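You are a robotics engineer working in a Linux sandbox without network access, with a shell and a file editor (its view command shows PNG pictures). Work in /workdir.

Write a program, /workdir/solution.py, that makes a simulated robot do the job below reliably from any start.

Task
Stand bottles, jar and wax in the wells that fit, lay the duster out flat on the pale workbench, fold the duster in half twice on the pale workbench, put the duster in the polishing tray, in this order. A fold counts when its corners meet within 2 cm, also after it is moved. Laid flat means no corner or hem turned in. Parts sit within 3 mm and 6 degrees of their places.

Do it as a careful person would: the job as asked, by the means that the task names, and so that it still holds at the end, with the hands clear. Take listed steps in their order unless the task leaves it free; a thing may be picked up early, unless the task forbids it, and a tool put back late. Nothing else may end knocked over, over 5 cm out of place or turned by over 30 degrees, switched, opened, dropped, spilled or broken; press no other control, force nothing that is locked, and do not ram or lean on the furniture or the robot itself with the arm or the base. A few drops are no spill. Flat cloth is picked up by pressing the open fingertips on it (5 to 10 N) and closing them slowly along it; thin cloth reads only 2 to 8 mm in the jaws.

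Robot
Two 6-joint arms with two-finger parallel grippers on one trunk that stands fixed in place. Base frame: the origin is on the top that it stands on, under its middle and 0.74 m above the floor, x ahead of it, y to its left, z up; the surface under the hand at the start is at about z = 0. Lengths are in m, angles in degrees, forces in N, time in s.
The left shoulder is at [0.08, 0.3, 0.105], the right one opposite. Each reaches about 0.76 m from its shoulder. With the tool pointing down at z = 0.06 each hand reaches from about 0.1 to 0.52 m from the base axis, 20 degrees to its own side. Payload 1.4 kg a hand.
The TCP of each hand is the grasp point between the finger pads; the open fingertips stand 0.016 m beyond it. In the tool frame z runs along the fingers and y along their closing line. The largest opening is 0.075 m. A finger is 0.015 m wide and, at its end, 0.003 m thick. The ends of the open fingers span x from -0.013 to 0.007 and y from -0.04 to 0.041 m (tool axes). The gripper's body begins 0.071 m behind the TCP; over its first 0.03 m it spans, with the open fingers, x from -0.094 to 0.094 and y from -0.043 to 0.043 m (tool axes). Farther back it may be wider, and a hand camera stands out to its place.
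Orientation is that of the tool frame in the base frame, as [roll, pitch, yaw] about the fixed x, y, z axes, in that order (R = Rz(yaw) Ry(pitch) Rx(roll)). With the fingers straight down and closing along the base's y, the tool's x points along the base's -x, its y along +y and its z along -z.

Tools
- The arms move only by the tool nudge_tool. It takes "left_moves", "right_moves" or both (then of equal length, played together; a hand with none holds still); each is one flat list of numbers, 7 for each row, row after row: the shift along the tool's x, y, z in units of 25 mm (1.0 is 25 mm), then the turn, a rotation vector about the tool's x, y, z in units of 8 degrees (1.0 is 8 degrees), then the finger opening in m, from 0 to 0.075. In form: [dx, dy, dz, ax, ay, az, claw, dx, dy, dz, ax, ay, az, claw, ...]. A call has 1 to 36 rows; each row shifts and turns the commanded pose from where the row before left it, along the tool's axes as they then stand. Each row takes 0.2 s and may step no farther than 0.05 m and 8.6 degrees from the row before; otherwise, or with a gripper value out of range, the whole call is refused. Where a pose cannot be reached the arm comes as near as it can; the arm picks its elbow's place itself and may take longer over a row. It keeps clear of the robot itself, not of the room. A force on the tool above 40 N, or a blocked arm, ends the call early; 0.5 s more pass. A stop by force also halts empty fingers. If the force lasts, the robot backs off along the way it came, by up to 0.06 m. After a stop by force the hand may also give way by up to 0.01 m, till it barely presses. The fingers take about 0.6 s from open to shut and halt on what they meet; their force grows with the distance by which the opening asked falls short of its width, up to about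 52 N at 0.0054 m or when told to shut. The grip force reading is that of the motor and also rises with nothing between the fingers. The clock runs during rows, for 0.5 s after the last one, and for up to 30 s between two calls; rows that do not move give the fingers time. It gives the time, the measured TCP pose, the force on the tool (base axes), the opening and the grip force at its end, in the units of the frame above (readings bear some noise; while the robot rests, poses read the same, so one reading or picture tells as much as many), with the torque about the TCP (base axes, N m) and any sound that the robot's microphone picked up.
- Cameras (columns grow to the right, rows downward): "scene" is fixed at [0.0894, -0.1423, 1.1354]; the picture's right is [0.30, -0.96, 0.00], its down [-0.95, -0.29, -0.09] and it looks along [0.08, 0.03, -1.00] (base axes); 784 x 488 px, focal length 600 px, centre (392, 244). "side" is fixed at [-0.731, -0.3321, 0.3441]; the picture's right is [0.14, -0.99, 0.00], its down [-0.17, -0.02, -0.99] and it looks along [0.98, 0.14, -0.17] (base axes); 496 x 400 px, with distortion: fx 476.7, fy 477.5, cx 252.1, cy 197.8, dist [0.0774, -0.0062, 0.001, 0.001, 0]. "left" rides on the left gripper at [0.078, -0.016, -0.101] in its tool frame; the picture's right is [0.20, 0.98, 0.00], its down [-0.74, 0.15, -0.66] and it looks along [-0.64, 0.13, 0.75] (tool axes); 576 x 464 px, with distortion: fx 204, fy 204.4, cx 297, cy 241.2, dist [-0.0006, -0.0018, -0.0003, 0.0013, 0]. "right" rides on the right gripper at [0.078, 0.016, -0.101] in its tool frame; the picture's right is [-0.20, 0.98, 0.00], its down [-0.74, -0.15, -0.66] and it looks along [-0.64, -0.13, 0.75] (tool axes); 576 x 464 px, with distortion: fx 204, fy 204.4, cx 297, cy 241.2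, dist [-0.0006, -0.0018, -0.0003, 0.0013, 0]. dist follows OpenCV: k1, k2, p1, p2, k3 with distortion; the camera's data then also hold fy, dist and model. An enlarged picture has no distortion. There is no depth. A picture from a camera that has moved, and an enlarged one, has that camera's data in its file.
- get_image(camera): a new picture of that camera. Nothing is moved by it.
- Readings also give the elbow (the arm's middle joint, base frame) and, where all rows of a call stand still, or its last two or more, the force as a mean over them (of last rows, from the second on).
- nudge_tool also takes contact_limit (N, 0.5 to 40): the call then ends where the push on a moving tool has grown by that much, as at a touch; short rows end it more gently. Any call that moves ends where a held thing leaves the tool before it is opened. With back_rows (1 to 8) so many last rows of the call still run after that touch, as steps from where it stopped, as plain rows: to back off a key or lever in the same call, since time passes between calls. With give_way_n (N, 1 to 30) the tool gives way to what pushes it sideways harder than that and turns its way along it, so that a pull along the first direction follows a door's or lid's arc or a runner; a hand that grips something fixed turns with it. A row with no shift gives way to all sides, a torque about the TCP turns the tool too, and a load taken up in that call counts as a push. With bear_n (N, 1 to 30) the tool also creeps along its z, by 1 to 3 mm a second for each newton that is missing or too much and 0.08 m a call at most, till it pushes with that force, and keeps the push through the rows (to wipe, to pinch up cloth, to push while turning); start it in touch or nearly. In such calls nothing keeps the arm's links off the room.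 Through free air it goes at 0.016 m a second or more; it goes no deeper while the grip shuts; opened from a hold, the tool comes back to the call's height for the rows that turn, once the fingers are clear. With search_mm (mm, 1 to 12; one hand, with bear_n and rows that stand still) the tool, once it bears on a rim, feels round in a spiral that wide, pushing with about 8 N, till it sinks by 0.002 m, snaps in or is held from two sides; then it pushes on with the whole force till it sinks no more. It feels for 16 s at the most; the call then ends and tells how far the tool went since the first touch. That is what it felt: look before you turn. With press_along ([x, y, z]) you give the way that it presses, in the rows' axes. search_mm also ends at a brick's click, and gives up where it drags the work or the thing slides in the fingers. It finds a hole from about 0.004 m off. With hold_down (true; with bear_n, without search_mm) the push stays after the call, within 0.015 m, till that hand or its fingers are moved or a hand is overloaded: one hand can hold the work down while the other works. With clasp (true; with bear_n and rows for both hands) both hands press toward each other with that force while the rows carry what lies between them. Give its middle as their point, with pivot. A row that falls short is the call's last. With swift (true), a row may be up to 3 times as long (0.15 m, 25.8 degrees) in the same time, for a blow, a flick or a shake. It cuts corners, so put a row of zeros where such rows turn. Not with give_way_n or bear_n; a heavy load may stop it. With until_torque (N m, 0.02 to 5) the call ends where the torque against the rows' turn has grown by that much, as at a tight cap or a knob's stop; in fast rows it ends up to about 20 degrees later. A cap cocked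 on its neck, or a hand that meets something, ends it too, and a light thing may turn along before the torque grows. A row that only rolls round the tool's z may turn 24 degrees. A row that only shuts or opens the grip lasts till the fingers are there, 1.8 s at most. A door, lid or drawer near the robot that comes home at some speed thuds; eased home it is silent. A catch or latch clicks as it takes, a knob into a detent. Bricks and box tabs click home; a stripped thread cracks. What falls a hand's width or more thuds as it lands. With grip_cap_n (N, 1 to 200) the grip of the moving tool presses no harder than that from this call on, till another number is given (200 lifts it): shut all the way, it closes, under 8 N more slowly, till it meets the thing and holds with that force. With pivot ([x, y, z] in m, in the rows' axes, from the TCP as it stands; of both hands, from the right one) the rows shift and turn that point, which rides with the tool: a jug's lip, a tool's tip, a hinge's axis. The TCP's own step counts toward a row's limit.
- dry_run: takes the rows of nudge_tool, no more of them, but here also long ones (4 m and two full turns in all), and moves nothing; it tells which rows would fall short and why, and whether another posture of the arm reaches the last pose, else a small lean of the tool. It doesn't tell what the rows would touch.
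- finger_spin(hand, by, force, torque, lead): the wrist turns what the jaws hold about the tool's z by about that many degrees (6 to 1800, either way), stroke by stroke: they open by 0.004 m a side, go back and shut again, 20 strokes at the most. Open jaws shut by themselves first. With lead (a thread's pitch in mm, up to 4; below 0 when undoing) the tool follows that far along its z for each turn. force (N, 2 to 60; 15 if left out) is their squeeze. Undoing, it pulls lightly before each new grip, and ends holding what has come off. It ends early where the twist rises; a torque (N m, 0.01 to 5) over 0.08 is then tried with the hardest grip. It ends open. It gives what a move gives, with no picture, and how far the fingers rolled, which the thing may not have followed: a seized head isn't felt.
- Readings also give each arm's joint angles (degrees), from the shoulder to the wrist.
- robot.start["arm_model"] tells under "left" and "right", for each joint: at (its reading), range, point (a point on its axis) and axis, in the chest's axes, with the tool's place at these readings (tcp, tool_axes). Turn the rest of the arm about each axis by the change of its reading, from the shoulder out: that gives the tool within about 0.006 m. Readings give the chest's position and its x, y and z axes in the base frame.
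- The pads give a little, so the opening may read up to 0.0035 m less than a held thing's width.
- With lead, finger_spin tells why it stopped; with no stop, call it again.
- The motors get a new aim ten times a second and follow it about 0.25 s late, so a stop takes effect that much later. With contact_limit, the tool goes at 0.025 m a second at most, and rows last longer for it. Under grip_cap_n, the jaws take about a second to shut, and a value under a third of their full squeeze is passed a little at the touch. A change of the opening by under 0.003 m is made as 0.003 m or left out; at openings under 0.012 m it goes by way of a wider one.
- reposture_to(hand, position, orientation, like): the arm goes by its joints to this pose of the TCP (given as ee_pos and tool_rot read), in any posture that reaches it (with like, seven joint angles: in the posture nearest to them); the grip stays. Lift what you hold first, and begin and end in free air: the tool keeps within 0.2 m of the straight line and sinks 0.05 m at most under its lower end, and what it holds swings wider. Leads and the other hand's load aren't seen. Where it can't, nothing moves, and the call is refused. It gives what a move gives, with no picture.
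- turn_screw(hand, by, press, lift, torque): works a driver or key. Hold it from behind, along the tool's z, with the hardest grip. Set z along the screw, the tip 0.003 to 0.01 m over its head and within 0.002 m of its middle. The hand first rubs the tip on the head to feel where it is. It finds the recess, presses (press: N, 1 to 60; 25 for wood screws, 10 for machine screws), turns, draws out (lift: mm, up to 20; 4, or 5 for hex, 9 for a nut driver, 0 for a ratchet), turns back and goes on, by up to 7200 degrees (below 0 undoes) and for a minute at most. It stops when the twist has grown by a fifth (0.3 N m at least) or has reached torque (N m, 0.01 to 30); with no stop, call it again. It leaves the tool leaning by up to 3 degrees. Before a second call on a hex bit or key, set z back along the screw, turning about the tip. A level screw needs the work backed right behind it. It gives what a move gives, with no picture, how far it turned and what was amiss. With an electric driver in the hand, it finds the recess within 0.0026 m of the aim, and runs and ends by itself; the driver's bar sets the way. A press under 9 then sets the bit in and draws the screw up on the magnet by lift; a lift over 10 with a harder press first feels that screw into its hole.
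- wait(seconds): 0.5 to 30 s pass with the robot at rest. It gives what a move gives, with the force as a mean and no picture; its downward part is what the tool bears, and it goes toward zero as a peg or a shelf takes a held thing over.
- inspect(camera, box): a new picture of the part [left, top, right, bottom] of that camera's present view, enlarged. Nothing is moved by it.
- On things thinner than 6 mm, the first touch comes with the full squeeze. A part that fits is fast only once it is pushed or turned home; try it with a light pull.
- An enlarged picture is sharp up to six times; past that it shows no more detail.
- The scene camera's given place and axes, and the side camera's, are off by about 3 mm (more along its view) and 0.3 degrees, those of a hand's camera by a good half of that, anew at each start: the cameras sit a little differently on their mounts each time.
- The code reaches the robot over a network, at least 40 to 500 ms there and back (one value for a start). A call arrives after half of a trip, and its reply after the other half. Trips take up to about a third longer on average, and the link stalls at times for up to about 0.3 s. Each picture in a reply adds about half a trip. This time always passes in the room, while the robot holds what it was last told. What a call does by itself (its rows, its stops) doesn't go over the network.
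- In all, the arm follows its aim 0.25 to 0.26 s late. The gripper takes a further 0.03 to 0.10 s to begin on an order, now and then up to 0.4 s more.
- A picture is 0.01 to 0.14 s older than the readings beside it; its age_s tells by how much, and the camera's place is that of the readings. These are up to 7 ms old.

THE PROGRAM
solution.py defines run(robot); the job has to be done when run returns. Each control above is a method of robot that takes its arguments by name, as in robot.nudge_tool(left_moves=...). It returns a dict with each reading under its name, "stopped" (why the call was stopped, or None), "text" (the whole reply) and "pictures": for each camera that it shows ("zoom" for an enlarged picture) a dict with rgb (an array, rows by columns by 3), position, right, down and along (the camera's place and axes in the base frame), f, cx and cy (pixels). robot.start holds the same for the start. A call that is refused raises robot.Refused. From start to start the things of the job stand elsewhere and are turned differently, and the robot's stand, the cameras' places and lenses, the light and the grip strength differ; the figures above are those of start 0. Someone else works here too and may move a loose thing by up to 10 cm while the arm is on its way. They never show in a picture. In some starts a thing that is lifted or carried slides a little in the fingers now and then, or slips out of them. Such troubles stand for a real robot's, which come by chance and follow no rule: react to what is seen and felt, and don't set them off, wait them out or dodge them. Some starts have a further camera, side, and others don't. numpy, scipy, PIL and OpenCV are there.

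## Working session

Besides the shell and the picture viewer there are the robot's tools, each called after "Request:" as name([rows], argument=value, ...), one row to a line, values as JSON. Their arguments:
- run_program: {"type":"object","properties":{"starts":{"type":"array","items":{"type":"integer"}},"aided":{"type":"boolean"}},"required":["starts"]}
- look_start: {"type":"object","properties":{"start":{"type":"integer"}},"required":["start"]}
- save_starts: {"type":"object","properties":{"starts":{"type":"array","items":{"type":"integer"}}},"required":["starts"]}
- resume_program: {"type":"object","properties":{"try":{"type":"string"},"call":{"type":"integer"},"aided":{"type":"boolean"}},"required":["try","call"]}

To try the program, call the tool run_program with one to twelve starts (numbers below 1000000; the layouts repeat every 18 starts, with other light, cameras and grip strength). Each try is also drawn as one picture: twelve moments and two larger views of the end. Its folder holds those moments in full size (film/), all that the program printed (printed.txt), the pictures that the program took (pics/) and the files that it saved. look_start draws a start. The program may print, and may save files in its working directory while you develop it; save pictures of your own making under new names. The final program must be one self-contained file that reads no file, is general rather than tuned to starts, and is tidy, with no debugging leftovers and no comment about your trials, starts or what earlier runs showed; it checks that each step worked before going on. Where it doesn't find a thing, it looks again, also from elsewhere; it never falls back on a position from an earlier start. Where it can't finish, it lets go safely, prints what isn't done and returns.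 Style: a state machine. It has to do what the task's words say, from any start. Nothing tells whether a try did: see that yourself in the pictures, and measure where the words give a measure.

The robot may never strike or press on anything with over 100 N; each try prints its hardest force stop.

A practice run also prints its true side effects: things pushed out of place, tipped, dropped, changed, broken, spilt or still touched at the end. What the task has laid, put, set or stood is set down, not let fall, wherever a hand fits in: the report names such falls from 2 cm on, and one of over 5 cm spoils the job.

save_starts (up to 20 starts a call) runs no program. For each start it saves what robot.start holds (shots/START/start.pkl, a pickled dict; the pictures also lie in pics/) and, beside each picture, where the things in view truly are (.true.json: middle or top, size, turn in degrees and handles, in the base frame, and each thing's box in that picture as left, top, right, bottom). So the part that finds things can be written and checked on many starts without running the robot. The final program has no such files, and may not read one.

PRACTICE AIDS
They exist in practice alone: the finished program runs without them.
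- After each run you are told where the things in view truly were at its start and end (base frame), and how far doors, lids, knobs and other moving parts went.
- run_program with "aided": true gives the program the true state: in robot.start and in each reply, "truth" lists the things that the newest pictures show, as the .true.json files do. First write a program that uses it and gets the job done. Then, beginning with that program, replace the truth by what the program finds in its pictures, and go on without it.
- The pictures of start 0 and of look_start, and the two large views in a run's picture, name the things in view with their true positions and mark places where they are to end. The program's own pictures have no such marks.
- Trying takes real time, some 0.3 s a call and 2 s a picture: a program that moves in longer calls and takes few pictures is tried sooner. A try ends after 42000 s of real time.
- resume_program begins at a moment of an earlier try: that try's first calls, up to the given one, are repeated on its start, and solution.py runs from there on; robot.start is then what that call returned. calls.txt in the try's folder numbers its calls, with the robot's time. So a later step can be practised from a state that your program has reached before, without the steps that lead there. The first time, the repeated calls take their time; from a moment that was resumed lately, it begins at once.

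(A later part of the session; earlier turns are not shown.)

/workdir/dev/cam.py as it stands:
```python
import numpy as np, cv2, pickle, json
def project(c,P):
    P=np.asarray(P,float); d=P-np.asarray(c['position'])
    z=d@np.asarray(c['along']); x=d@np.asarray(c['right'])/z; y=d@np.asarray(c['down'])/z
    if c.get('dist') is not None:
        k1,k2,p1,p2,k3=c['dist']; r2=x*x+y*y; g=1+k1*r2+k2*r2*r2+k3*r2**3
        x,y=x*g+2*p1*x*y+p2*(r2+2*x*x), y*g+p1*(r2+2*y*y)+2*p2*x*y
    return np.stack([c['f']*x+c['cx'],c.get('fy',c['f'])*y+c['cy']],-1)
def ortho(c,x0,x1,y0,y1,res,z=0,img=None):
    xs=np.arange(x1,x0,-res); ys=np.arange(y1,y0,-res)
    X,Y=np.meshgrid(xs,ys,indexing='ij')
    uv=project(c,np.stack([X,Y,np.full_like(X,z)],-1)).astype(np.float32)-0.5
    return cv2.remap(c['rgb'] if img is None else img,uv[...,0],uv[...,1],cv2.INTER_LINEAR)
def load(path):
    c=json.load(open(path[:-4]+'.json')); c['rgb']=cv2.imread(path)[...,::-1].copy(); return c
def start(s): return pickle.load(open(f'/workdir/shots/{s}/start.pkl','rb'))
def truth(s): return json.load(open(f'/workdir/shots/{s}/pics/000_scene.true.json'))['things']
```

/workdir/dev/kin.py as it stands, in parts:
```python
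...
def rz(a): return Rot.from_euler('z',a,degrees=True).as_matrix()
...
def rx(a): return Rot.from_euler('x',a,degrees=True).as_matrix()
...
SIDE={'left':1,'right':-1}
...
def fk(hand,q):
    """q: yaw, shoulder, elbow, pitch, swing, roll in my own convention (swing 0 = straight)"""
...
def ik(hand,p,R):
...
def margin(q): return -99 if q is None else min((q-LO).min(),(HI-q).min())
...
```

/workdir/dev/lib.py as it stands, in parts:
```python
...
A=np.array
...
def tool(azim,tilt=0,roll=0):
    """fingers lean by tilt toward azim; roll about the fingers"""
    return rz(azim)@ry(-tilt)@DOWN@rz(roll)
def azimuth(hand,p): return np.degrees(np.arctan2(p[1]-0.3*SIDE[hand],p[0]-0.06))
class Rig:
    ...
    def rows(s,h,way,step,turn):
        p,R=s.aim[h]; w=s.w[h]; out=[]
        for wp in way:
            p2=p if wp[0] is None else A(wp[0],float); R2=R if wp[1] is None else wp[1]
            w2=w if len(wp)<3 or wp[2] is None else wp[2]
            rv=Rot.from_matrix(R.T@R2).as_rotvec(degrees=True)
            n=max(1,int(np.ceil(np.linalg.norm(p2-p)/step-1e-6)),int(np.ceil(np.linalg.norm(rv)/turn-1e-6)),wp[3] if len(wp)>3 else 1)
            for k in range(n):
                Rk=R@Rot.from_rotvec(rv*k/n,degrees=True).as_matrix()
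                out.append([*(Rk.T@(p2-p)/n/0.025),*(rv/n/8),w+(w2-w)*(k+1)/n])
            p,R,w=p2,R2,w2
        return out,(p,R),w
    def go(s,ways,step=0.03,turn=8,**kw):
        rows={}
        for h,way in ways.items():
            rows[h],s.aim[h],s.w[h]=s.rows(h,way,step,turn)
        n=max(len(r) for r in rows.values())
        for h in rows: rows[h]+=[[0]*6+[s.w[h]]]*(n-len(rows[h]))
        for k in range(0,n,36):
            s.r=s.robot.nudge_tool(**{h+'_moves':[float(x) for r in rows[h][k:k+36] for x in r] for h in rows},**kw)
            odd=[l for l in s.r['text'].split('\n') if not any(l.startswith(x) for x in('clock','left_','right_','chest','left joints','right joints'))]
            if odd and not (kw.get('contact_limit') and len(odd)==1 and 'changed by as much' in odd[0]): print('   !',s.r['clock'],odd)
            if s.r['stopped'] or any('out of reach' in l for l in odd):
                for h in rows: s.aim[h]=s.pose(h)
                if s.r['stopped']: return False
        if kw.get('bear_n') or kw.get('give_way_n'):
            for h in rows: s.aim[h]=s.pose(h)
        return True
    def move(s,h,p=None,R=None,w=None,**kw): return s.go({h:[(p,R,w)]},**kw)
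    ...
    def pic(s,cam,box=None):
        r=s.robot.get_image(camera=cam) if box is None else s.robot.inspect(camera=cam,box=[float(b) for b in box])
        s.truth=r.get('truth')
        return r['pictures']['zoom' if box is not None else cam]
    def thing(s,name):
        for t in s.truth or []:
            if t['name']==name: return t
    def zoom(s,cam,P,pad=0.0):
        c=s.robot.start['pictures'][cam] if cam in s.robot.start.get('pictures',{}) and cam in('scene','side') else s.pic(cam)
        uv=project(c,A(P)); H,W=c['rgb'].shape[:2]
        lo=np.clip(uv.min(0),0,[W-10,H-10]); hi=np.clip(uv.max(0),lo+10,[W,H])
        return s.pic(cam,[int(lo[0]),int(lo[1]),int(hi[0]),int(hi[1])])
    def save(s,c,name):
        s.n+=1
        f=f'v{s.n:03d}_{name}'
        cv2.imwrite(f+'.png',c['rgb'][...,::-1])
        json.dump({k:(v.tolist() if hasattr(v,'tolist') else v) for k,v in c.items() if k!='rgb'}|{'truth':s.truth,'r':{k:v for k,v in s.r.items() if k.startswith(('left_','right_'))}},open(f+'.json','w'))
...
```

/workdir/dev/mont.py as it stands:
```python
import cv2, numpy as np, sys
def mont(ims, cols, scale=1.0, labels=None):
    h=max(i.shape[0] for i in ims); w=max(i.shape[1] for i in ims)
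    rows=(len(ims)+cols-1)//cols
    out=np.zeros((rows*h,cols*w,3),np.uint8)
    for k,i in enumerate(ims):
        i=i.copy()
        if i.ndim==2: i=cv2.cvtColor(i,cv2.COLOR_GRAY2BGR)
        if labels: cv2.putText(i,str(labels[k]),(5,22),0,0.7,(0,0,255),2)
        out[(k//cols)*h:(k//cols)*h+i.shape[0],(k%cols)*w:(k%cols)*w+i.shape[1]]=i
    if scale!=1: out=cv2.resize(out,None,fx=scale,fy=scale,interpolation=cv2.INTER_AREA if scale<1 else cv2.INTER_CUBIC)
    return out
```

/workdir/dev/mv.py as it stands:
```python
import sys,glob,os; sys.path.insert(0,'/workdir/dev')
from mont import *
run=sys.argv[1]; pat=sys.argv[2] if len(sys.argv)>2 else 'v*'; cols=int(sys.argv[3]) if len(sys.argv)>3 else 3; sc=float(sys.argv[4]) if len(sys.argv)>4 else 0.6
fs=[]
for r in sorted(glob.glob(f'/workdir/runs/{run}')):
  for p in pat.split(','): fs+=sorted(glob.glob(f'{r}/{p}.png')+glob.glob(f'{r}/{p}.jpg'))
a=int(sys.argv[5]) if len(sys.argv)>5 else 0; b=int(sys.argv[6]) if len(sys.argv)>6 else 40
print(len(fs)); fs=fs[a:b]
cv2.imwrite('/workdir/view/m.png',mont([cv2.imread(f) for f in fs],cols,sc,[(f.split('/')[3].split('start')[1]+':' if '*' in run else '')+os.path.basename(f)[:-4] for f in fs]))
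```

Request:
resume_program(try="004_start0", call=17, aided=true)

```text
start 0: the program crashed; ended at 37 s after 1 calls; force stops 0; side effects: none; picture: runs/005_start0/film.png
truly, at the start (base frame, m): polishing tray middle [0.227, -0.056, 0.014], turned 86.0 degrees; shellac bottle middle [0.216, 0.0, 0.054], turned 86.0 degrees; oil bottle middle [0.318, -0.113, 0.046], turned 86.0 degrees; pumice jar middle [0.315, -0.017, 0.034], turned 86.0 degrees; wax stick middle [0.219, -0.101, 0.044], turned 86.0 degrees; duster middle [0.281, -0.543, 0.02], its own corners [[0.243, -0.427, 0.001], [0.34, -0.489, 0.001], [0.264, -0.643, 0.001], [0.31, -0.592, 0.065]], 23% lying open; pale workbench top [0.34, -0.345, 0.0], turned 90.0 degrees; polishing tray top [0.263, -0.059, 0.006], turned 86.0 degrees; bass port middle [0.415, -0.25, -0.301], turned -90.0 degrees; tweeter middle [0.415, -0.325, -0.311], turned -90.0 degrees; woofer middle [0.415, -0.41, -0.303], turned -90.0 degrees
truly, at the end (base frame, m): polishing tray middle [0.227, -0.056, 0.014], turned 86.0 degrees; shellac bottle middle [0.216, 0.0, 0.054], turned 86.0 degrees; oil bottle middle [0.318, -0.113, 0.046], turned 86.0 degrees; pumice jar middle [0.315, -0.017, 0.034], turned 86.0 degrees; wax stick middle [0.219, -0.101, 0.044], turned 86.0 degrees; duster middle [0.451, -0.418, 0.011], its own corners [[0.445, -0.44, 0.001], [0.509, -0.401, 0.001], [0.365, -0.458, 0.001], [0.311, -0.421, 0.001]], 33% lying open; pale workbench top [0.34, -0.345, 0.0], turned 90.0 degrees; polishing tray top [0.263, -0.059, 0.006], turned 86.0 degrees
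Traceback (most recent call last):
  File "solution.py", line 5, in run
    g.look('a')
    ~~~~~~^^^^^
  File "/workdir/dev/exp.py", line 12, in look
    c=s.pic('scene'); d=s.thing('duster'); b=d['box']; pad=25
                                             ~^^^^^^^
KeyError: 'box'
```

```bash
cd /workdir; python3 - <<'E'
s=open('dev/exp.py').read()
s=s.replace("b=d['box']; pad=25","uv=project(c,A(d['corners']+d.get('own_corners',[]))); b=[*uv.min(0).astype(int),*uv.max(0).astype(int)]; pad=30")
open('dev/exp.py','w').write(s)
E
```

```text
(no output)
```

Request:
resume_program(try="004_start0", call=17, aided=true)

```text
start 0: the program ran to its end; ended at 187 s after 63 calls; force stops 6, the hardest at 90 N; side effects: none; picture: runs/006_start0/film.png
truly, at the start (base frame, m): polishing tray middle [0.227, -0.056, 0.014], turned 86.0 degrees; shellac bottle middle [0.216, 0.0, 0.054], turned 86.0 degrees; oil bottle middle [0.318, -0.113, 0.046], turned 86.0 degrees; pumice jar middle [0.315, -0.017, 0.034], turned 86.0 degrees; wax stick middle [0.219, -0.101, 0.044], turned 86.0 degrees; duster middle [0.281, -0.543, 0.02], its own corners [[0.243, -0.427, 0.001], [0.34, -0.489, 0.001], [0.264, -0.643, 0.001], [0.31, -0.592, 0.065]], 23% lying open; pale workbench top [0.34, -0.345, 0.0], turned 90.0 degrees; polishing tray top [0.263, -0.059, 0.006], turned 86.0 degrees; bass port middle [0.415, -0.25, -0.301], turned -90.0 degrees; tweeter middle [0.415, -0.325, -0.311], turned -90.0 degrees; woofer middle [0.415, -0.41, -0.303], turned -90.0 degrees
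truly, at the end (base frame, m): polishing tray middle [0.227, -0.056, 0.014], turned 86.0 degrees; shellac bottle middle [0.216, 0.0, 0.054], turned 86.0 degrees; oil bottle middle [0.318, -0.113, 0.046], turned 86.0 degrees; pumice jar middle [0.315, -0.017, 0.034], turned 86.0 degrees; wax stick middle [0.219, -0.101, 0.044], turned 86.0 degrees; duster middle [0.425, -0.402, 0.009], its own corners [[0.428, -0.43, 0.001], [0.493, -0.399, 0.001], [0.325, -0.431, 0.001], [0.29, -0.4, 0.001]], 33% lying open; pale workbench top [0.34, -0.345, 0.0], turned 90.0 degrees; polishing tray top [0.263, -0.059, 0.006], turned 86.0 degrees; woofer middle [0.415, -0.41, -0.303], turned -90.0 degrees; tweeter middle [0.415, -0.325, -0.311], turned -90.0 degrees; bass port middle [0.415, -0.25, -0.301], turned -90.0 degrees
 far: 3, the hardest at 81 N']
 shut 127.3 pos [0.32, -0.4096, 0.0189] aim [ 0.32   -0.4096  0.0189] rot [178.9, -0.7, 90.6] F [ 0.35 -0.8   7.54] w 0.0 40.3
   ! 132.7 ['stops so far: 3, the hardest at 81 N']
   ! 141.7 ['stops so far: 3, the hardest at 81 N']
   ! 143.1 ['stops so far: 3, the hardest at 81 N']
   ! 144.4 ['stops so far: 3, the hardest at 81 N']
   ! 148.5 ["right hand out of reach, approached as far as the arm can: row 1 (row 1: the arm can't take that pose from this posture; short by 0.021 m and 0.0 degrees)", 'stops so far: 4, the hardest at 90 N', 'stopped in row 2 (right hand): the force on the tool passed its limit at 90 N (the readings are from after the stop); the commanded pose is now the measured one']
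b [[0.431, -0.433, 0.001], [0.493, -0.399, 0.001], [0.329, -0.444, 0.001], [0.294, -0.409, 0.001]] 0.34 0.03 {}
   ! 154.2 ['stops so far: 4, the hardest at 90 N']
   ! 155.2 ['stops so far: 4, the hardest at 90 N']
   ! 158.5 ['stops so far: 4, the hardest at 90 N', "stopped in row 13 (right hand): the force on the tool changed by as much as was asked; the commanded pose now lies on the row's line, as far along as the tool got"]
 touch 158.5 pos [0.3085, -0.4085, 0.0193] aim [ 0.3085 -0.4085  0.0193] rot [179.9, -0.6, -179.1] F [0.5 1.5 1.8] w 0.0389 0.0
   ! 166.6 ['stops so far: 4, the hardest at 90 N']
 shut 166.6 pos [0.3086, -0.4109, 0.0176] aim [ 0.3086 -0.4109  0.0176] rot [-179.2, -0.7, -178.9] F [-0.08 -0.51  7.26] w 0.0017 1.0
   ! 171.8 ['stops so far: 4, the hardest at 90 N']
   ! 180.8 ['stops so far: 4, the hardest at 90 N']
   ! 182.4 ['stops so far: 4, the hardest at 90 N']
   ! 184.6 ["right hand out of reach, approached as far as the arm can: row 2 (row 2: the arm can't take that pose from this posture; short by 0.017 m and 0.0 degrees)", 'stops so far: 5, the hardest at 90 N', 'stopped in row 2 (right hand): the force on the tool passed its limit at 40 N (the readings are from after the stop); the commanded pose is now the measured one']
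   ! 186.1 ["right hand out of reach, approached as far as the arm can: row 1 (row 1: the arm can't take that pose from this posture; short by 0.019 m and 0.0 degrees)", 'stops so far: 6, the hardest at 90 N', 'stopped in row 2 (right hand): the force on the tool passed its limit at 40 N (the readings are from after the stop); the commanded pose is now the measured one']
b [[0.428, -0.43, 0.001], [0.493, -0.399, 0.001], [0.325, -0.431, 0.001], [0.29, -0.4, 0.001]] 0.33 0.03 {}
```

```bash
cd /workdir; head -30 runs/006_start0/printed.txt | cut -c1-330; python3 dev/mv.py 006_start0 'v*' 3 0.55 0 9
```

```text
a [[0.445, -0.44, 0.001], [0.509, -0.401, 0.001], [0.365, -0.458, 0.001], [0.311, -0.421, 0.001]] 0.33 0.034 {}
 touch 46.5 pos [0.3298, -0.4202, 0.0214] aim [ 0.3298 -0.4202  0.0214] rot [179.8, -0.6, 91.1] F [-1.  -0.2  0.4] w 0.0403 0.1
 shut 55.8 pos [0.3326, -0.4193, 0.0189] aim [ 0.3326 -0.4193  0.0189] rot [179.0, -0.6, 91.1] F [ 0.26 -0.76  7.01] w 0.0 40.0
   ! 72.7 ["right hand out of reach, approached as far as the arm can: row 2 (row 2: the arm can't take that pose from this posture; short by 0.01 m and 0.0 degrees)"]
   ! 74.7 ["right hand out of reach, approached as far as the arm can: row 1 (row 1: the arm can't take that pose from this posture; short by 0.038 m and 0.0 degrees)", 'stops so far: 1, the hardest at 40 N', 'stopped in row 2 (right hand): the force on the tool passed its limit at 40 N (the readings are from after the stop); th
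b [[0.442, -0.439, 0.001], [0.505, -0.398, 0.001], [0.347, -0.455, 0.001], [0.306, -0.419, 0.001]] 0.34 0.031 {}
   ! 79.6 ['stops so far: 1, the hardest at 40 N']
   ! 80.5 ['stops so far: 1, the hardest at 40 N']
   ! 81.5 ['stops so far: 1, the hardest at 40 N']
   ! 84.8 ['stops so far: 1, the hardest at 40 N', "stopped in row 12 (right hand): the force on the tool changed by as much as was asked; the commanded pose now lies on the row's line, as far along as the tool got"]
 touch 84.8 pos [0.3239, -0.4199, 0.0196] aim [ 0.3239 -0.4199  0.0196] rot [-180.0, -0.4, -177.9] F [-0.9  0.8  2.2] w 0.0389 0.0
   ! 93.0 ['stops so far: 1, the hardest at 40 N']
 shut 93.0 pos [0.3237, -0.4232, 0.0176] aim [ 0.3237 -0.4232  0.0176] rot [-179.1, -0.5, -177.6] F [ 0.31 -0.8   7.67] w 0.0011 0.5
   ! 98.2 ['stops so far: 1, the hardest at 40 N']
   ! 107.3 ['stops so far: 1, the hardest at 40 N']
   ! 108.9 ['stops so far: 1, the hardest at 40 N']
   ! 111.4 ["right hand out of reach, approached as far as the arm can: row 2 (row 2: the arm can't take that pose from this posture; short by 0.024 m and 0.0 degrees)", 'stops so far: 2, the hardest at 48 N', 'stopped in row 2 (right hand): the force on the tool passed its limit at 48 N (the readings are from after the stop); t
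   ! 113.2 ["right hand out of reach, approached as far as the arm can: row 1 (row 1: the arm can't take that pose from this posture; short by 0.017 m and 0.0 degrees)", 'stops so far: 3, the hardest at 81 N', 'stopped in row 2 (right hand): the force on the tool passed its limit at 81 N (the readings are from after the stop); t
b [[0.439, -0.436, 0.001], [0.501, -0.398, 0.001], [0.343, -0.444, 0.001], [0.299, -0.412, 0.001]] 0.33 0.031 {}
   ! 118.6 ['stops so far: 3, the hardest at 81 N']
   ! 119.6 ['stops so far: 3, the hardest at 81 N']
   ! 122.9 ['stops so far: 3, the hardest at 81 N', "stopped in row 12 (right hand): the force on the tool changed by as much as was asked; the commanded pose now lies on the row's line, as far along as the tool got"]
 touch 122.9 pos [0.3149, -0.4102, 0.021] aim [ 0.3149 -0.4102  0.021 ] rot [-180.0, -0.4, 90.8] F [ 0.4 -0.2  1.9] w 0.0389 0.0
   ! 127.3 ['stops so far: 3, the hardest at 81 N']
 shut 127.3 pos [0.32, -0.4096, 0.0189] aim [ 0.32   -0.4096  0.0189] rot [178.9, -0.7, 90.6] F [ 0.35 -0.8   7.54] w 0.0 40.3
   ! 132.7 ['stops so far: 3, the hardest at 81 N']
   ! 141.7 ['stops so far: 3, the hardest at 81 N']
   ! 143.1 ['stops so far: 3, the hardest at 81 N']
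   ! 144.4 ['stops so far: 3, the hardest at 81 N']
   ! 148.5 ["right hand out of reach, approached as far as the arm can: row 1 (row 1: the arm can't take that pose from this posture; short by 0.021 m and 0.0 degrees)", 'stops so far: 4, the hardest at 90 N', 'stopped in row 2 (right hand): the force on the tool passed its limit at 90 N (the readings are from after the stop); t
17
```

View /workdir/view/m.png

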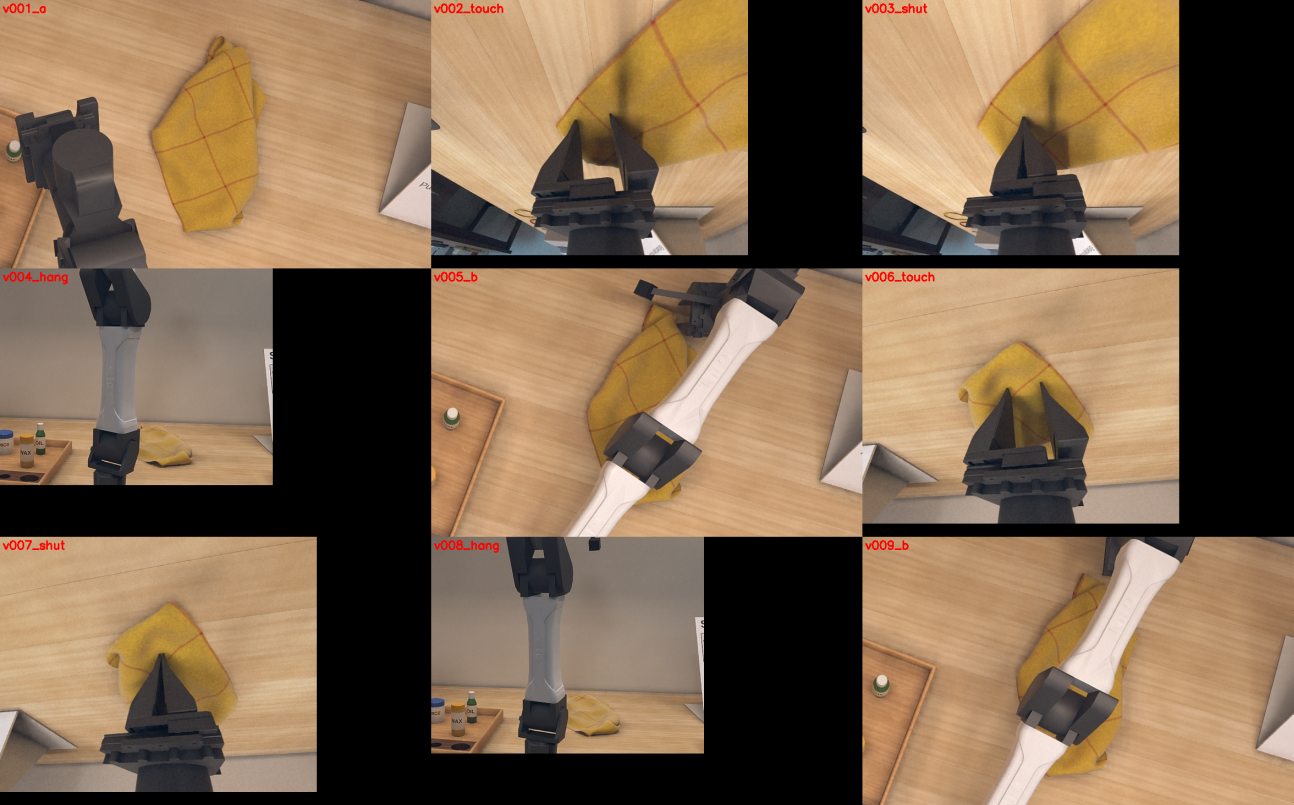

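```bash
cd /workdir; python3 - <<'E'
s=open('dev/lib.py').read()
s=s.replace("'left joints','right joints')","'left joints','right joints','stops so far')")
s=s.replace("                Rk=R@Rot","                if margin(ik(h,p+(p2-p)*(k+1)/n,R@Rot.from_rotvec(rv*(k+1)/n,degrees=True).as_matrix()))<-1: print('   REACH',h,(p+(p2-p)*(k+1)/n).round(3),ik(h,p+(p2-p)*(k+1)/n,R@Rot.from_rotvec(rv*(k+1)/n,degrees=True).as_matrix()))\n                Rk=R@Rot")
s+='''
    def joints(s,h,qs,w=None,step=0.048,**kw):
        """move through joint-space waypoints"""
        q=ik(h,*s.aim[h]); way=[]
        for q2 in qs:
            q2=A(q2,float); n=1
            while True:
                ps=[fk(h,q+(q2-q)*k/n)[:2] for k in range(n+1)]
                if all(np.linalg.norm(a[0]-b[0])<step and Rot.from_matrix(a[1].T@b[1]).magnitude()<np.radians(8) for a,b in zip(ps,ps[1:])): break
                n+=1
            way+=[(p,R,w) for p,R in ps[1:]]; q=q2
        return s.go({h:way},step=step,**kw)
'''
open('dev/lib.py','w').write(s)
E
cat > solution.py <<'E'
import sys; sys.path.insert(0,'/workdir/dev')
from lib import *
def run(robot):
    g=Rig(robot); rng=np.random.default_rng(1)
    up={h:A([0,-35,75,60,0,0.]) for h in SIDE}
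    for h in SIDE: g.joints(h,[up[h]])
    g.save(g.pic('scene'),'scene')
    for y in range(0,488,163):
        for x in range(0,784,261): g.save(g.pic('scene',[x,y,min(784,x+261),min(488,y+163)]),'tile')
    d=g.thing('duster') or {'centre':[0,1]}
    for h in SIDE:
        n=0; sg=SIDE[h]
        while n<22:
            near=d['centre'][1]*sg>0
            p=A([rng.uniform(0.22,0.48),sg*rng.uniform(-0.08,0.55 if near else 0.3),rng.uniform(0.15,0.24)])
            if near and n>=16: p=A([rng.uniform(0.3,0.45),sg*rng.uniform(0.33,0.36),rng.uniform(0.05,0.1)])
            R=tool(azimuth(h,p),rng.uniform(-5,35),rng.uniform(-100,100) if (near or abs(p[1])<0.15) and n<16 else rng.uniform(-20,20))@rx(rng.uniform(-12,12))
            q=ik(h,p,R)
            if margin(q)<2: continue
            q0=ik(h,*g.aim[h]); mid=(q+q0)/2
            if n==16: g.joints(h,[ik(h,[0.35,0.34*sg,0.2],tool(0,30))]); g.joints(h,[q])
            else: g.joints(h,[q])
            g.move(h); g.save(g.pic(h),h); n+=1
        g.joints(h,[ik(h,[0.35,0.32*sg,0.2],tool(0,30)),up[h]])
E
```

```text
(no output)
```

Request:
run_program(starts=[0,30,9], aided=true)

```text
start 0: the program ran to its end; ended at 192 s after 151 calls; force stops 0; side effects: none; picture: runs/007_start0/film.png
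truly, at the start (base frame, m): polishing tray middle [0.227, -0.056, 0.014], turned 86.0 degrees; shellac bottle middle [0.216, 0.0, 0.054], turned 86.0 degrees; oil bottle middle [0.318, -0.113, 0.046], turned 86.0 degrees; pumice jar middle [0.315, -0.017, 0.034], turned 86.0 degrees; wax stick middle [0.219, -0.101, 0.044], turned 86.0 degrees; duster middle [0.281, -0.543, 0.02], its own corners [[0.243, -0.427, 0.001], [0.34, -0.489, 0.001], [0.264, -0.643, 0.001], [0.31, -0.592, 0.065]], 23% lying open; pale workbench top [0.34, -0.345, 0.0], turned 90.0 degrees; polishing tray top [0.263, -0.059, 0.006], turned 86.0 degrees; bass port middle [0.415, -0.25, -0.301], turned -90.0 degrees; tweeter middle [0.415, -0.325, -0.311], turned -90.0 degrees; woofer middle [0.415, -0.41, -0.303], turned -90.0 degrees
truly, at the end (base frame, m): polishing tray middle [0.227, -0.056, 0.014], turned 86.0 degrees; shellac bottle middle [0.216, 0.0, 0.054], turned 86.0 degrees; oil bottle middle [0.318, -0.113, 0.046], turned 86.0 degrees; pumice jar middle [0.315, -0.017, 0.034], turned 86.0 degrees; wax stick middle [0.219, -0.101, 0.044], turned 86.0 degrees; duster middle [0.281, -0.543, 0.02], its own corners [[0.243, -0.427, 0.001], [0.34, -0.489, 0.001], [0.264, -0.643, 0.001], [0.31, -0.592, 0.065]], 23% lying open; pale workbench top [0.34, -0.345, 0.0], turned 90.0 degrees; polishing tray top [0.263, -0.059, 0.006], turned 86.0 degrees

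start 30: the program ran to its end; ended at 160 s after 151 calls; force stops 0; side effects: none; picture: runs/007_start30/film.png
truly, at the start (base frame, m): polishing tray middle [0.242, -0.015, 0.014], turned 0.0 degrees; shellac bottle middle [0.297, 0.0, 0.054], turned 0.0 degrees; oil bottle middle [0.192, -0.11, 0.046], turned 0.0 degrees; pumice jar middle [0.287, -0.1, 0.034], turned 0.0 degrees; wax stick middle [0.197, -0.01, 0.044], turned 0.0 degrees; duster middle [0.27, -0.635, 0.028], its own corners [[0.221, -0.529, 0.001], [0.327, -0.607, 0.001], [0.314, -0.7, 0.039], [0.323, -0.667, 0.064]], 19% lying open; pale workbench top [0.34, -0.345, 0.0], turned 90.0 degrees; polishing tray top [0.242, -0.051, 0.006], turned 0.0 degrees
truly, at the end (base frame, m): polishing tray middle [0.242, -0.015, 0.014], turned 0.0 degrees; shellac bottle middle [0.297, 0.0, 0.054], turned 0.0 degrees; oil bottle middle [0.192, -0.11, 0.046], turned 0.0 degrees; pumice jar middle [0.287, -0.1, 0.034], turned 0.0 degrees; wax stick middle [0.197, -0.01, 0.044], turned 0.0 degrees; duster middle [0.27, -0.635, 0.028], its own corners [[0.221, -0.529, 0.001], [0.327, -0.607, 0.001], [0.314, -0.7, 0.039], [0.323, -0.667, 0.064]], 19% lying open; pale workbench top [0.34, -0.345, 0.0], turned 90.0 degrees; polishing tray top [0.242, -0.051, 0.006], turned 0.0 degrees

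start 9: the program ran to its end; ended at 176 s after 151 calls; force stops 0; side effects: none; picture: runs/007_start9/film.png
truly, at the start (base frame, m): polishing tray middle [0.243, -0.012, 0.014], turned 29.0 degrees; shellac bottle middle [0.284, 0.028, 0.054], turned 29.0 degrees; oil bottle middle [0.244, -0.119, 0.046], turned 29.0 degrees; pumice jar middle [0.323, -0.065, 0.034], turned 29.0 degrees; wax stick middle [0.201, -0.029, 0.044], turned 29.0 degrees; duster middle [0.294, 0.571, 0.017], its own corners [[0.241, 0.458, 0.001], [0.215, 0.587, 0.001], [0.411, 0.645, 0.001], [0.406, 0.59, 0.001]], 27% lying open; pale workbench top [0.16, 0.345, 0.0], turned -90.0 degrees; polishing tray top [0.26, -0.043, 0.006], turned 29.0 degrees
truly, at the end (base frame, m): polishing tray middle [0.243, -0.012, 0.014], turned 29.0 degrees; shellac bottle middle [0.284, 0.028, 0.054], turned 29.0 degrees; oil bottle middle [0.244, -0.119, 0.046], turned 29.0 degrees; pumice jar middle [0.323, -0.065, 0.034], turned 29.0 degrees; wax stick middle [0.201, -0.029, 0.044], turned 29.0 degrees; duster middle [0.294, 0.571, 0.017], its own corners [[0.241, 0.458, 0.001], [0.215, 0.587, 0.001], [0.411, 0.645, 0.001], [0.406, 0.59, 0.001]], 27% lying open; pale workbench top [0.16, 0.345, 0.0], turned -90.0 degrees; polishing tray top [0.26, -0.043, 0.006], turned 29.0 degrees
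```

```bash
cd /workdir; cat runs/007_start*/printed.txt | cut -c1-250 | head; cat > dev/t1.py <<'E'
import sys,glob; sys.path.insert(0,'/workdir/dev')
from mont import *; from cam import *
def hp(o,s1=1.0,s2=6):
    g=np.log(o.astype(np.float32).mean(2)+5)
    return cv2.GaussianBlur(g,(0,0),s1)-cv2.GaussianBlur(g,(0,0),s2)
run='007_start0'
box=(0.15,0.65,-0.5,0.1); res=0.001
acc=0;w=0
for f in sorted(glob.glob(f'runs/{run}/v*tile.png')):
    c=load(f); o=ortho(c,*box,res).astype(float); m=(ortho(c,*box,res,img=np.ones((488,784),np.float32))>0.999)[...,None]
    acc=acc+o*m; w=w+m
ref=(acc/np.maximum(w,1)).astype(np.uint8)
c=load(sorted(glob.glob(f'runs/{run}/v*right.png'))[2]); o=ortho(c,*box,res)
v=lambda a: np.clip(128+hp(a)*3000,0,255).astype(np.uint8)
cv2.imwrite('view/m.png',mont([ref[...,::-1],o[...,::-1],v(ref),v(o)],2))
E
python3 dev/t1.py
```

```text
(no output)
```

View /workdir/view/m.png

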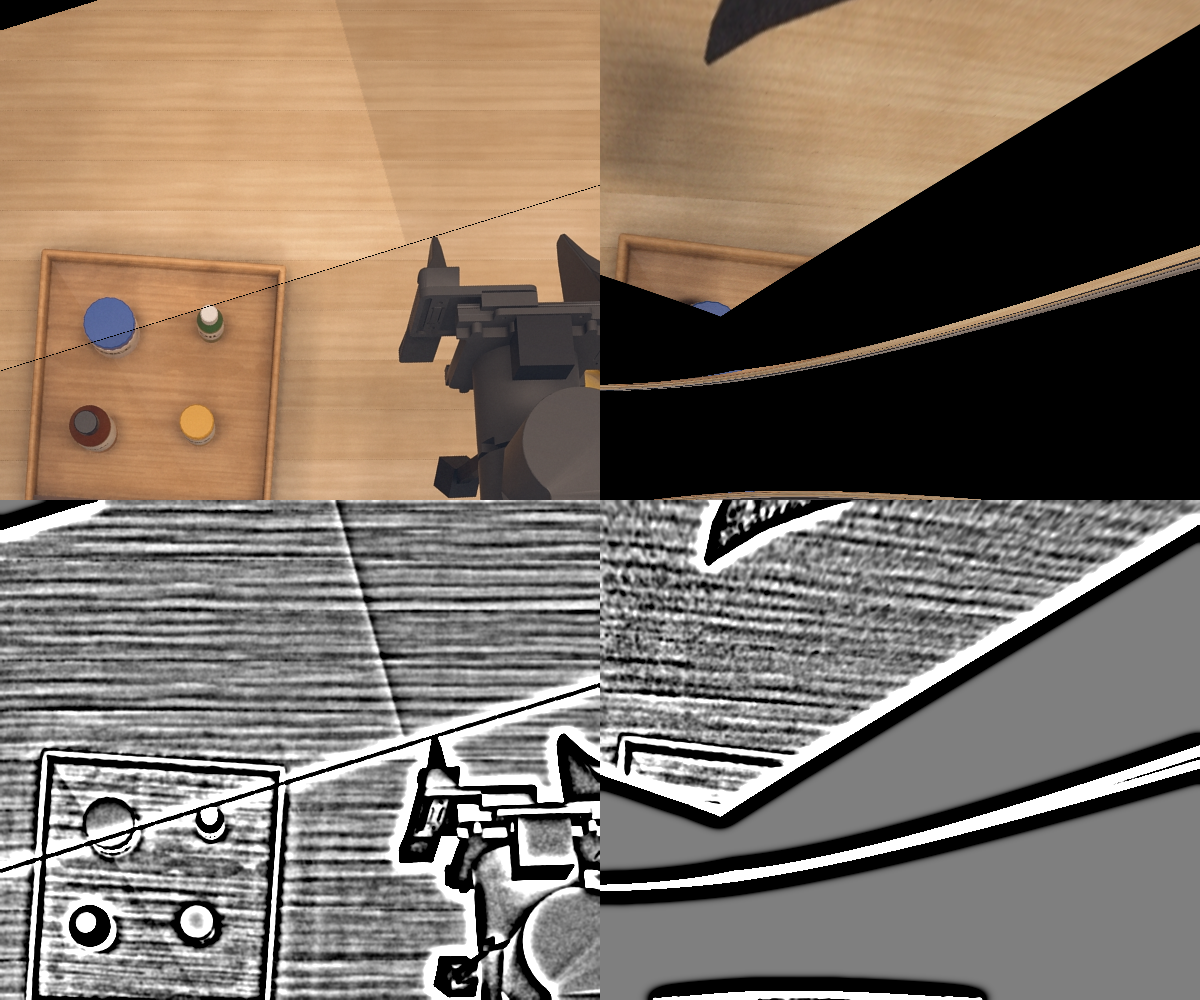

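```bash
cd /workdir; python3 dev/mv.py 007_start30 'v*left' 4 0.6 0 12
```

```text
22
```

View /workdir/view/m.png

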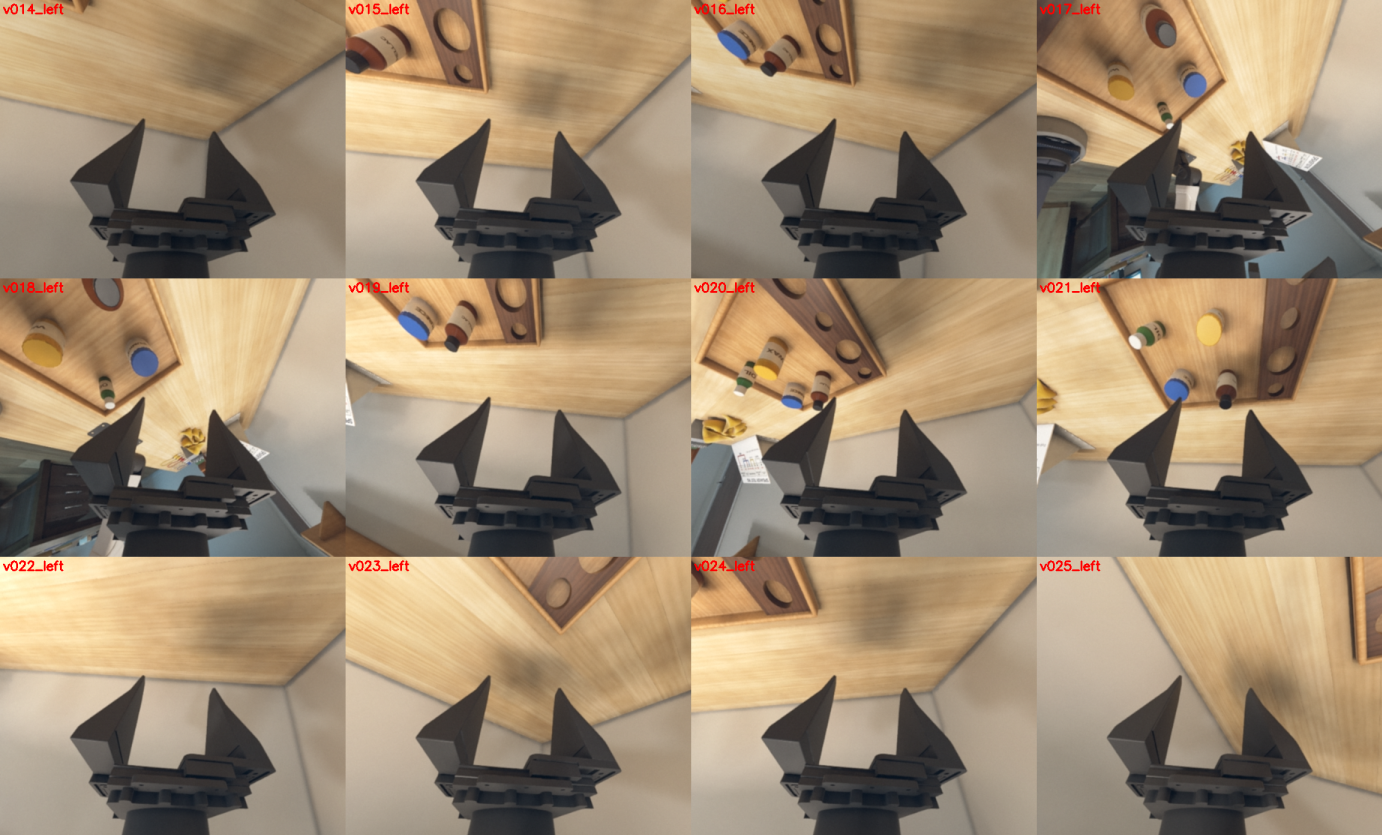

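```bash
cd /workdir; python3 - <<'E'
s=open('dev/cam.py').read()
s=s.replace("        k1,k2,p1,p2,k3=c['dist']; r2=x*x+y*y;","        k1,k2,p1,p2,k3=c['dist']; r2=np.minimum(x*x+y*y,5);")
s=s.replace("z=d@np.asarray(c['along']);","z=np.maximum(d@np.asarray(c['along']),1e-4);")
open('dev/cam.py','w').write(s)
E
cat > solution.py <<'E'
import sys; sys.path.insert(0,'/workdir/dev')
from lib import *
def run(robot):
    g=Rig(robot)
    up={h:A([25*SIDE[h],-35,75,60,0,0.]) for h in SIDE}
    g.joints('left',[A([0,-35,75,60,0,0.])]); g.joints('right',[A([0,-35,75,60,0,0.])])
    g.save(g.pic('scene'),'scene')
    t=[x for x in g.truth if x['name']=='polishing tray'][0]; c=A(t['centre']); R=rz(t['yaw'])
    g.save(g.zoom('scene',[c+R@[a*0.13,b*0.17,0] for a in(-1,1) for b in(-1,1)]),'tray')
    g.save(g.zoom('scene',[c+R@[a*0.13,0.12+b*0.05,0] for a in(-1,1) for b in(-1,1)]),'wells')
    g.save(g.zoom('side',[c+R@[a*0.12,b*0.16,z] for a in(-1,1) for b in(-1,1) for z in(0,0.09)]),'side')
E
```

```text
(no output)
```

Request:
run_program(starts=[1,14,22], aided=true)

```text
start 1: the program ran to its end; ended at 7 s after 6 calls; force stops 0; side effects: none; picture: runs/008_start1/film.png
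truly, at the start (base frame, m): polishing tray middle [0.242, -0.007, 0.014], turned -164.0 degrees; shellac bottle middle [0.193, -0.037, 0.054], turned -164.0 degrees; oil bottle middle [0.263, 0.098, 0.046], turned -164.0 degrees; pumice jar middle [0.175, 0.061, 0.034], turned -164.0 degrees; wax stick middle [0.286, 0.0, 0.044], turned -164.0 degrees; duster middle [0.223, 0.576, 0.02], its own corners [[0.174, 0.469, 0.001], [0.145, 0.593, 0.001], [0.358, 0.639, 0.002], [0.277, 0.607, 0.062]], 25% lying open; pale workbench top [0.06, 0.345, 0.0], turned -90.0 degrees; polishing tray top [0.232, 0.027, 0.006], turned -164.0 degrees
truly, at the end (base frame, m): polishing tray middle [0.242, -0.007, 0.014], turned -164.0 degrees; shellac bottle middle [0.193, -0.037, 0.054], turned -164.0 degrees; oil bottle middle [0.263, 0.098, 0.046], turned -164.0 degrees; pumice jar middle [0.175, 0.061, 0.034], turned -164.0 degrees; wax stick middle [0.286, 0.0, 0.044], turned -164.0 degrees; duster middle [0.223, 0.576, 0.02], its own corners [[0.174, 0.469, 0.001], [0.145, 0.593, 0.001], [0.358, 0.639, 0.002], [0.277, 0.607, 0.062]], 25% lying open; pale workbench top [0.06, 0.345, 0.0], turned -90.0 degrees; polishing tray top [0.232, 0.027, 0.006], turned -164.0 degrees

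start 14: the program ran to its end; ended at 7 s after 6 calls; force stops 0; side effects: none; picture: runs/008_start14/film.png
truly, at the start (base frame, m): polishing tray middle [0.325, 0.06, 0.014], turned 117.0 degrees; shellac bottle middle [0.286, 0.103, 0.054], turned 117.0 degrees; oil bottle middle [0.432, 0.059, 0.046], turned 117.0 degrees; pumice jar middle [0.38, 0.139, 0.034], turned 117.0 degrees; wax stick middle [0.34, 0.018, 0.044], turned 117.0 degrees; duster middle [0.353, 0.472, 0.019], its own corners [[0.313, 0.364, 0.001], [0.284, 0.489, 0.001], [0.496, 0.539, 0.001], [0.442, 0.469, 0.003]], 26% lying open; pale workbench top [0.21, 0.295, 0.0], turned -90.0 degrees; polishing tray top [0.357, 0.077, 0.006], turned 117.0 degrees; yellow plug middle [0.435, 0.703, 0.007], turned 90.0 degrees
truly, at the end (base frame, m): polishing tray middle [0.325, 0.06, 0.014], turned 117.0 degrees; shellac bottle middle [0.286, 0.103, 0.054], turned 117.0 degrees; oil bottle middle [0.432, 0.059, 0.046], turned 117.0 degrees; pumice jar middle [0.38, 0.139, 0.034], turned 117.0 degrees; wax stick middle [0.34, 0.018, 0.044], turned 117.0 degrees; duster middle [0.353, 0.472, 0.019], its own corners [[0.313, 0.364, 0.001], [0.284, 0.489, 0.001], [0.496, 0.539, 0.001], [0.442, 0.469, 0.003]], 26% lying open; pale workbench top [0.21, 0.295, 0.0], turned -90.0 degrees; polishing tray top [0.357, 0.077, 0.006], turned 117.0 degrees

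start 22: the program ran to its end; ended at 8 s after 6 calls; force stops 0; side effects: none; picture: runs/008_start22/film.png
truly, at the start (base frame, m): polishing tray middle [0.382, 0.024, 0.014], turned -172.0 degrees; shellac bottle middle [0.33, 0.001, 0.054], turned -172.0 degrees; oil bottle middle [0.417, 0.125, 0.046], turned -172.0 degrees; pumice jar middle [0.325, 0.101, 0.034], turned -172.0 degrees; wax stick middle [0.427, 0.025, 0.044], turned -172.0 degrees; duster middle [0.226, 0.581, 0.02], its own corners [[0.245, 0.476, 0.001], [0.156, 0.554, 0.001], [0.193, 0.681, 0.023], [0.217, 0.659, 0.017]], 20% lying open; pale workbench top [0.16, 0.345, 0.0], turned -90.0 degrees; polishing tray top [0.376, 0.059, 0.006], turned -172.0 degrees
truly, at the end (base frame, m): polishing tray middle [0.382, 0.024, 0.014], turned -172.0 degrees; shellac bottle middle [0.33, 0.001, 0.054], turned -172.0 degrees; oil bottle middle [0.417, 0.125, 0.046], turned -172.0 degrees; pumice jar middle [0.325, 0.101, 0.034], turned -172.0 degrees; wax stick middle [0.427, 0.025, 0.044], turned -172.0 degrees; duster middle [0.226, 0.581, 0.02], its own corners [[0.245, 0.476, 0.001], [0.156, 0.554, 0.001], [0.193, 0.681, 0.023], [0.217, 0.659, 0.017]], 20% lying open; pale workbench top [0.16, 0.345, 0.0], turned -90.0 degrees; polishing tray top [0.376, 0.059, 0.006], turned -172.0 degrees
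```

```bash
cd /workdir; cat > dev/t1.py <<'E'
import sys,glob; sys.path.insert(0,'/workdir/dev')
from mont import *; from cam import *; from kin import *
def tortho(c,t,x0,x1,y0,y1,res,z):
    X,Y=np.meshgrid(np.arange(x0,x1,res),np.arange(y1,y0,-res))
    P=np.stack([X,Y,0*X],-1)@rz(t['yaw']).T+[t['centre'][0],t['centre'][1],z]
    uv=project(c,P).astype(np.float32)-0.5
    return cv2.remap(c['rgb'],uv[...,0],uv[...,1],cv2.INTER_CUBIC)[...,::-1].copy()
ims=[]
for s in (1,14,22):
    c=load(f'runs/008_start{s}/v003_wells.png'); t=[x for x in c['truth'] if x['name']=='polishing tray'][0]
    print(c['position'],t['centre'],t['yaw'],c['f'])
    ims.append(tortho(c,t,-0.13,0.13,0.07,0.17,0.0004,0.02))
ims.append(cv2.imread('runs/008_start1/v004_side.png'))
cv2.imwrite('view/m.png',np.hstack([mont(ims[:3],1),cv2.resize(ims[3][30:370],(1094,753))[:,100:1000]]))
E
python3 dev/t1.py
```

```text
[0.0323, -0.0577, 1.1338] [0.242, -0.007, 0.014] -164.0 1985.9
[0.6, 0.2743, 1.0138] [0.325, 0.06, 0.014] 117.0 3104.3
[0.5752, 0.324, 1.0432] [0.382, 0.024, 0.014] -172.0 1913.1Traceback (most recent call last):
  File "/workdir/dev/t1.py", line 14, in <module>
    cv2.imwrite('view/m.png',np.hstack([mont(ims[:3],1),cv2.resize(ims[3][30:370],(1094,753))[:,100:1000]]))
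                             ~~~~~~~~~^^^^^^^^^^^^^^^^^^^^^^^^^^^^^^^^^^^^^^^^^^^^^^^^^^^^^^^^^^^^^^^^^^^^^
    return _nx.concatenate(arrs, 1, dtype=dtype, casting=casting)
           ~~~~~~~~~~~~~~~^^^^^^^^^^^^^^^^^^^^^^^^^^^^^^^^^^^^^^^
ValueError: all the input array dimensions except for the concatenation axis must match exactly, but along dimension 0, the array at index 0 has size 750 and the array at index 1 has size 753
```

View /workdir/view/m.png

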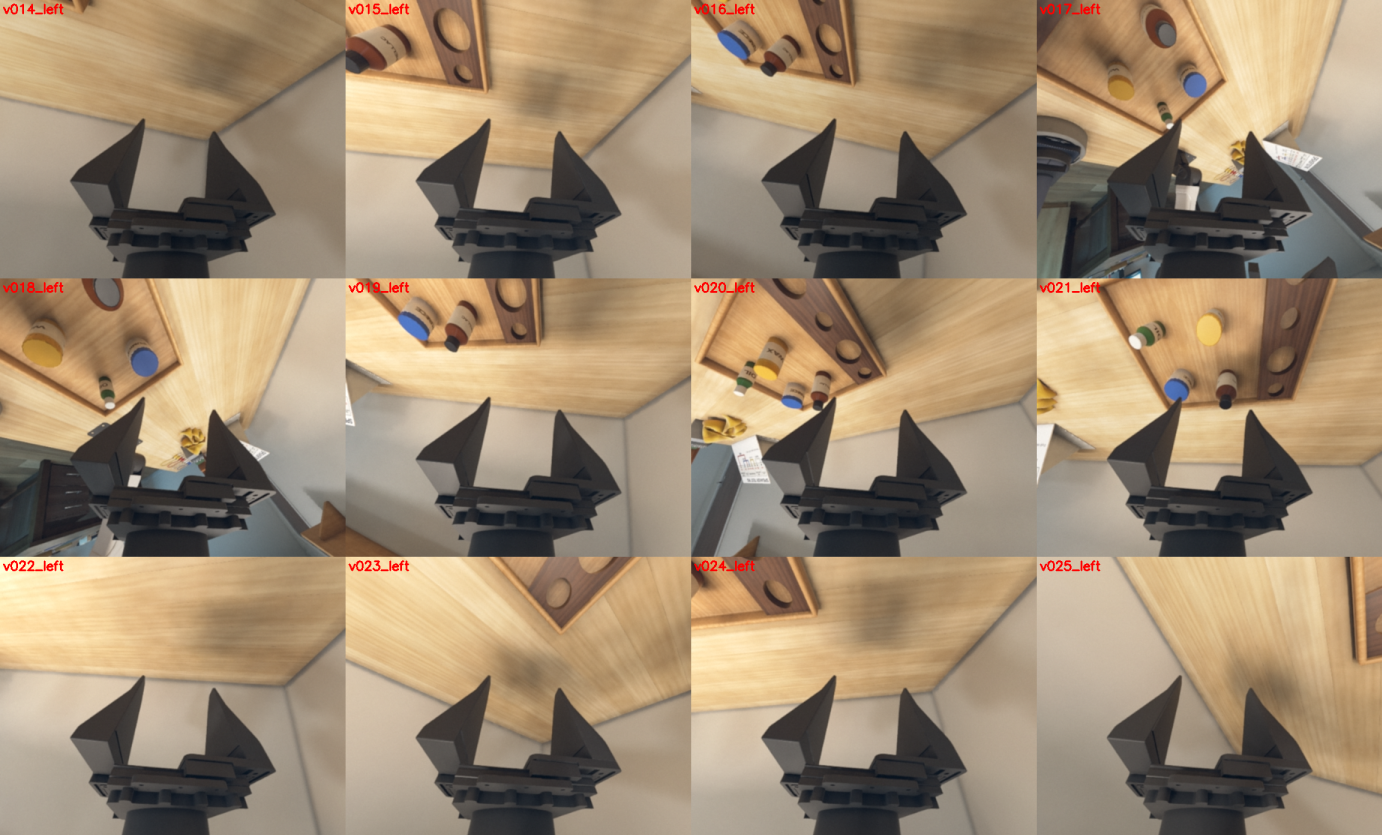

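```bash
cd /workdir; sed -i 's/(1094,753)/(1094,750)/' dev/t1.py; python3 dev/t1.py >/dev/null && echo ok
```

```text
ok
```

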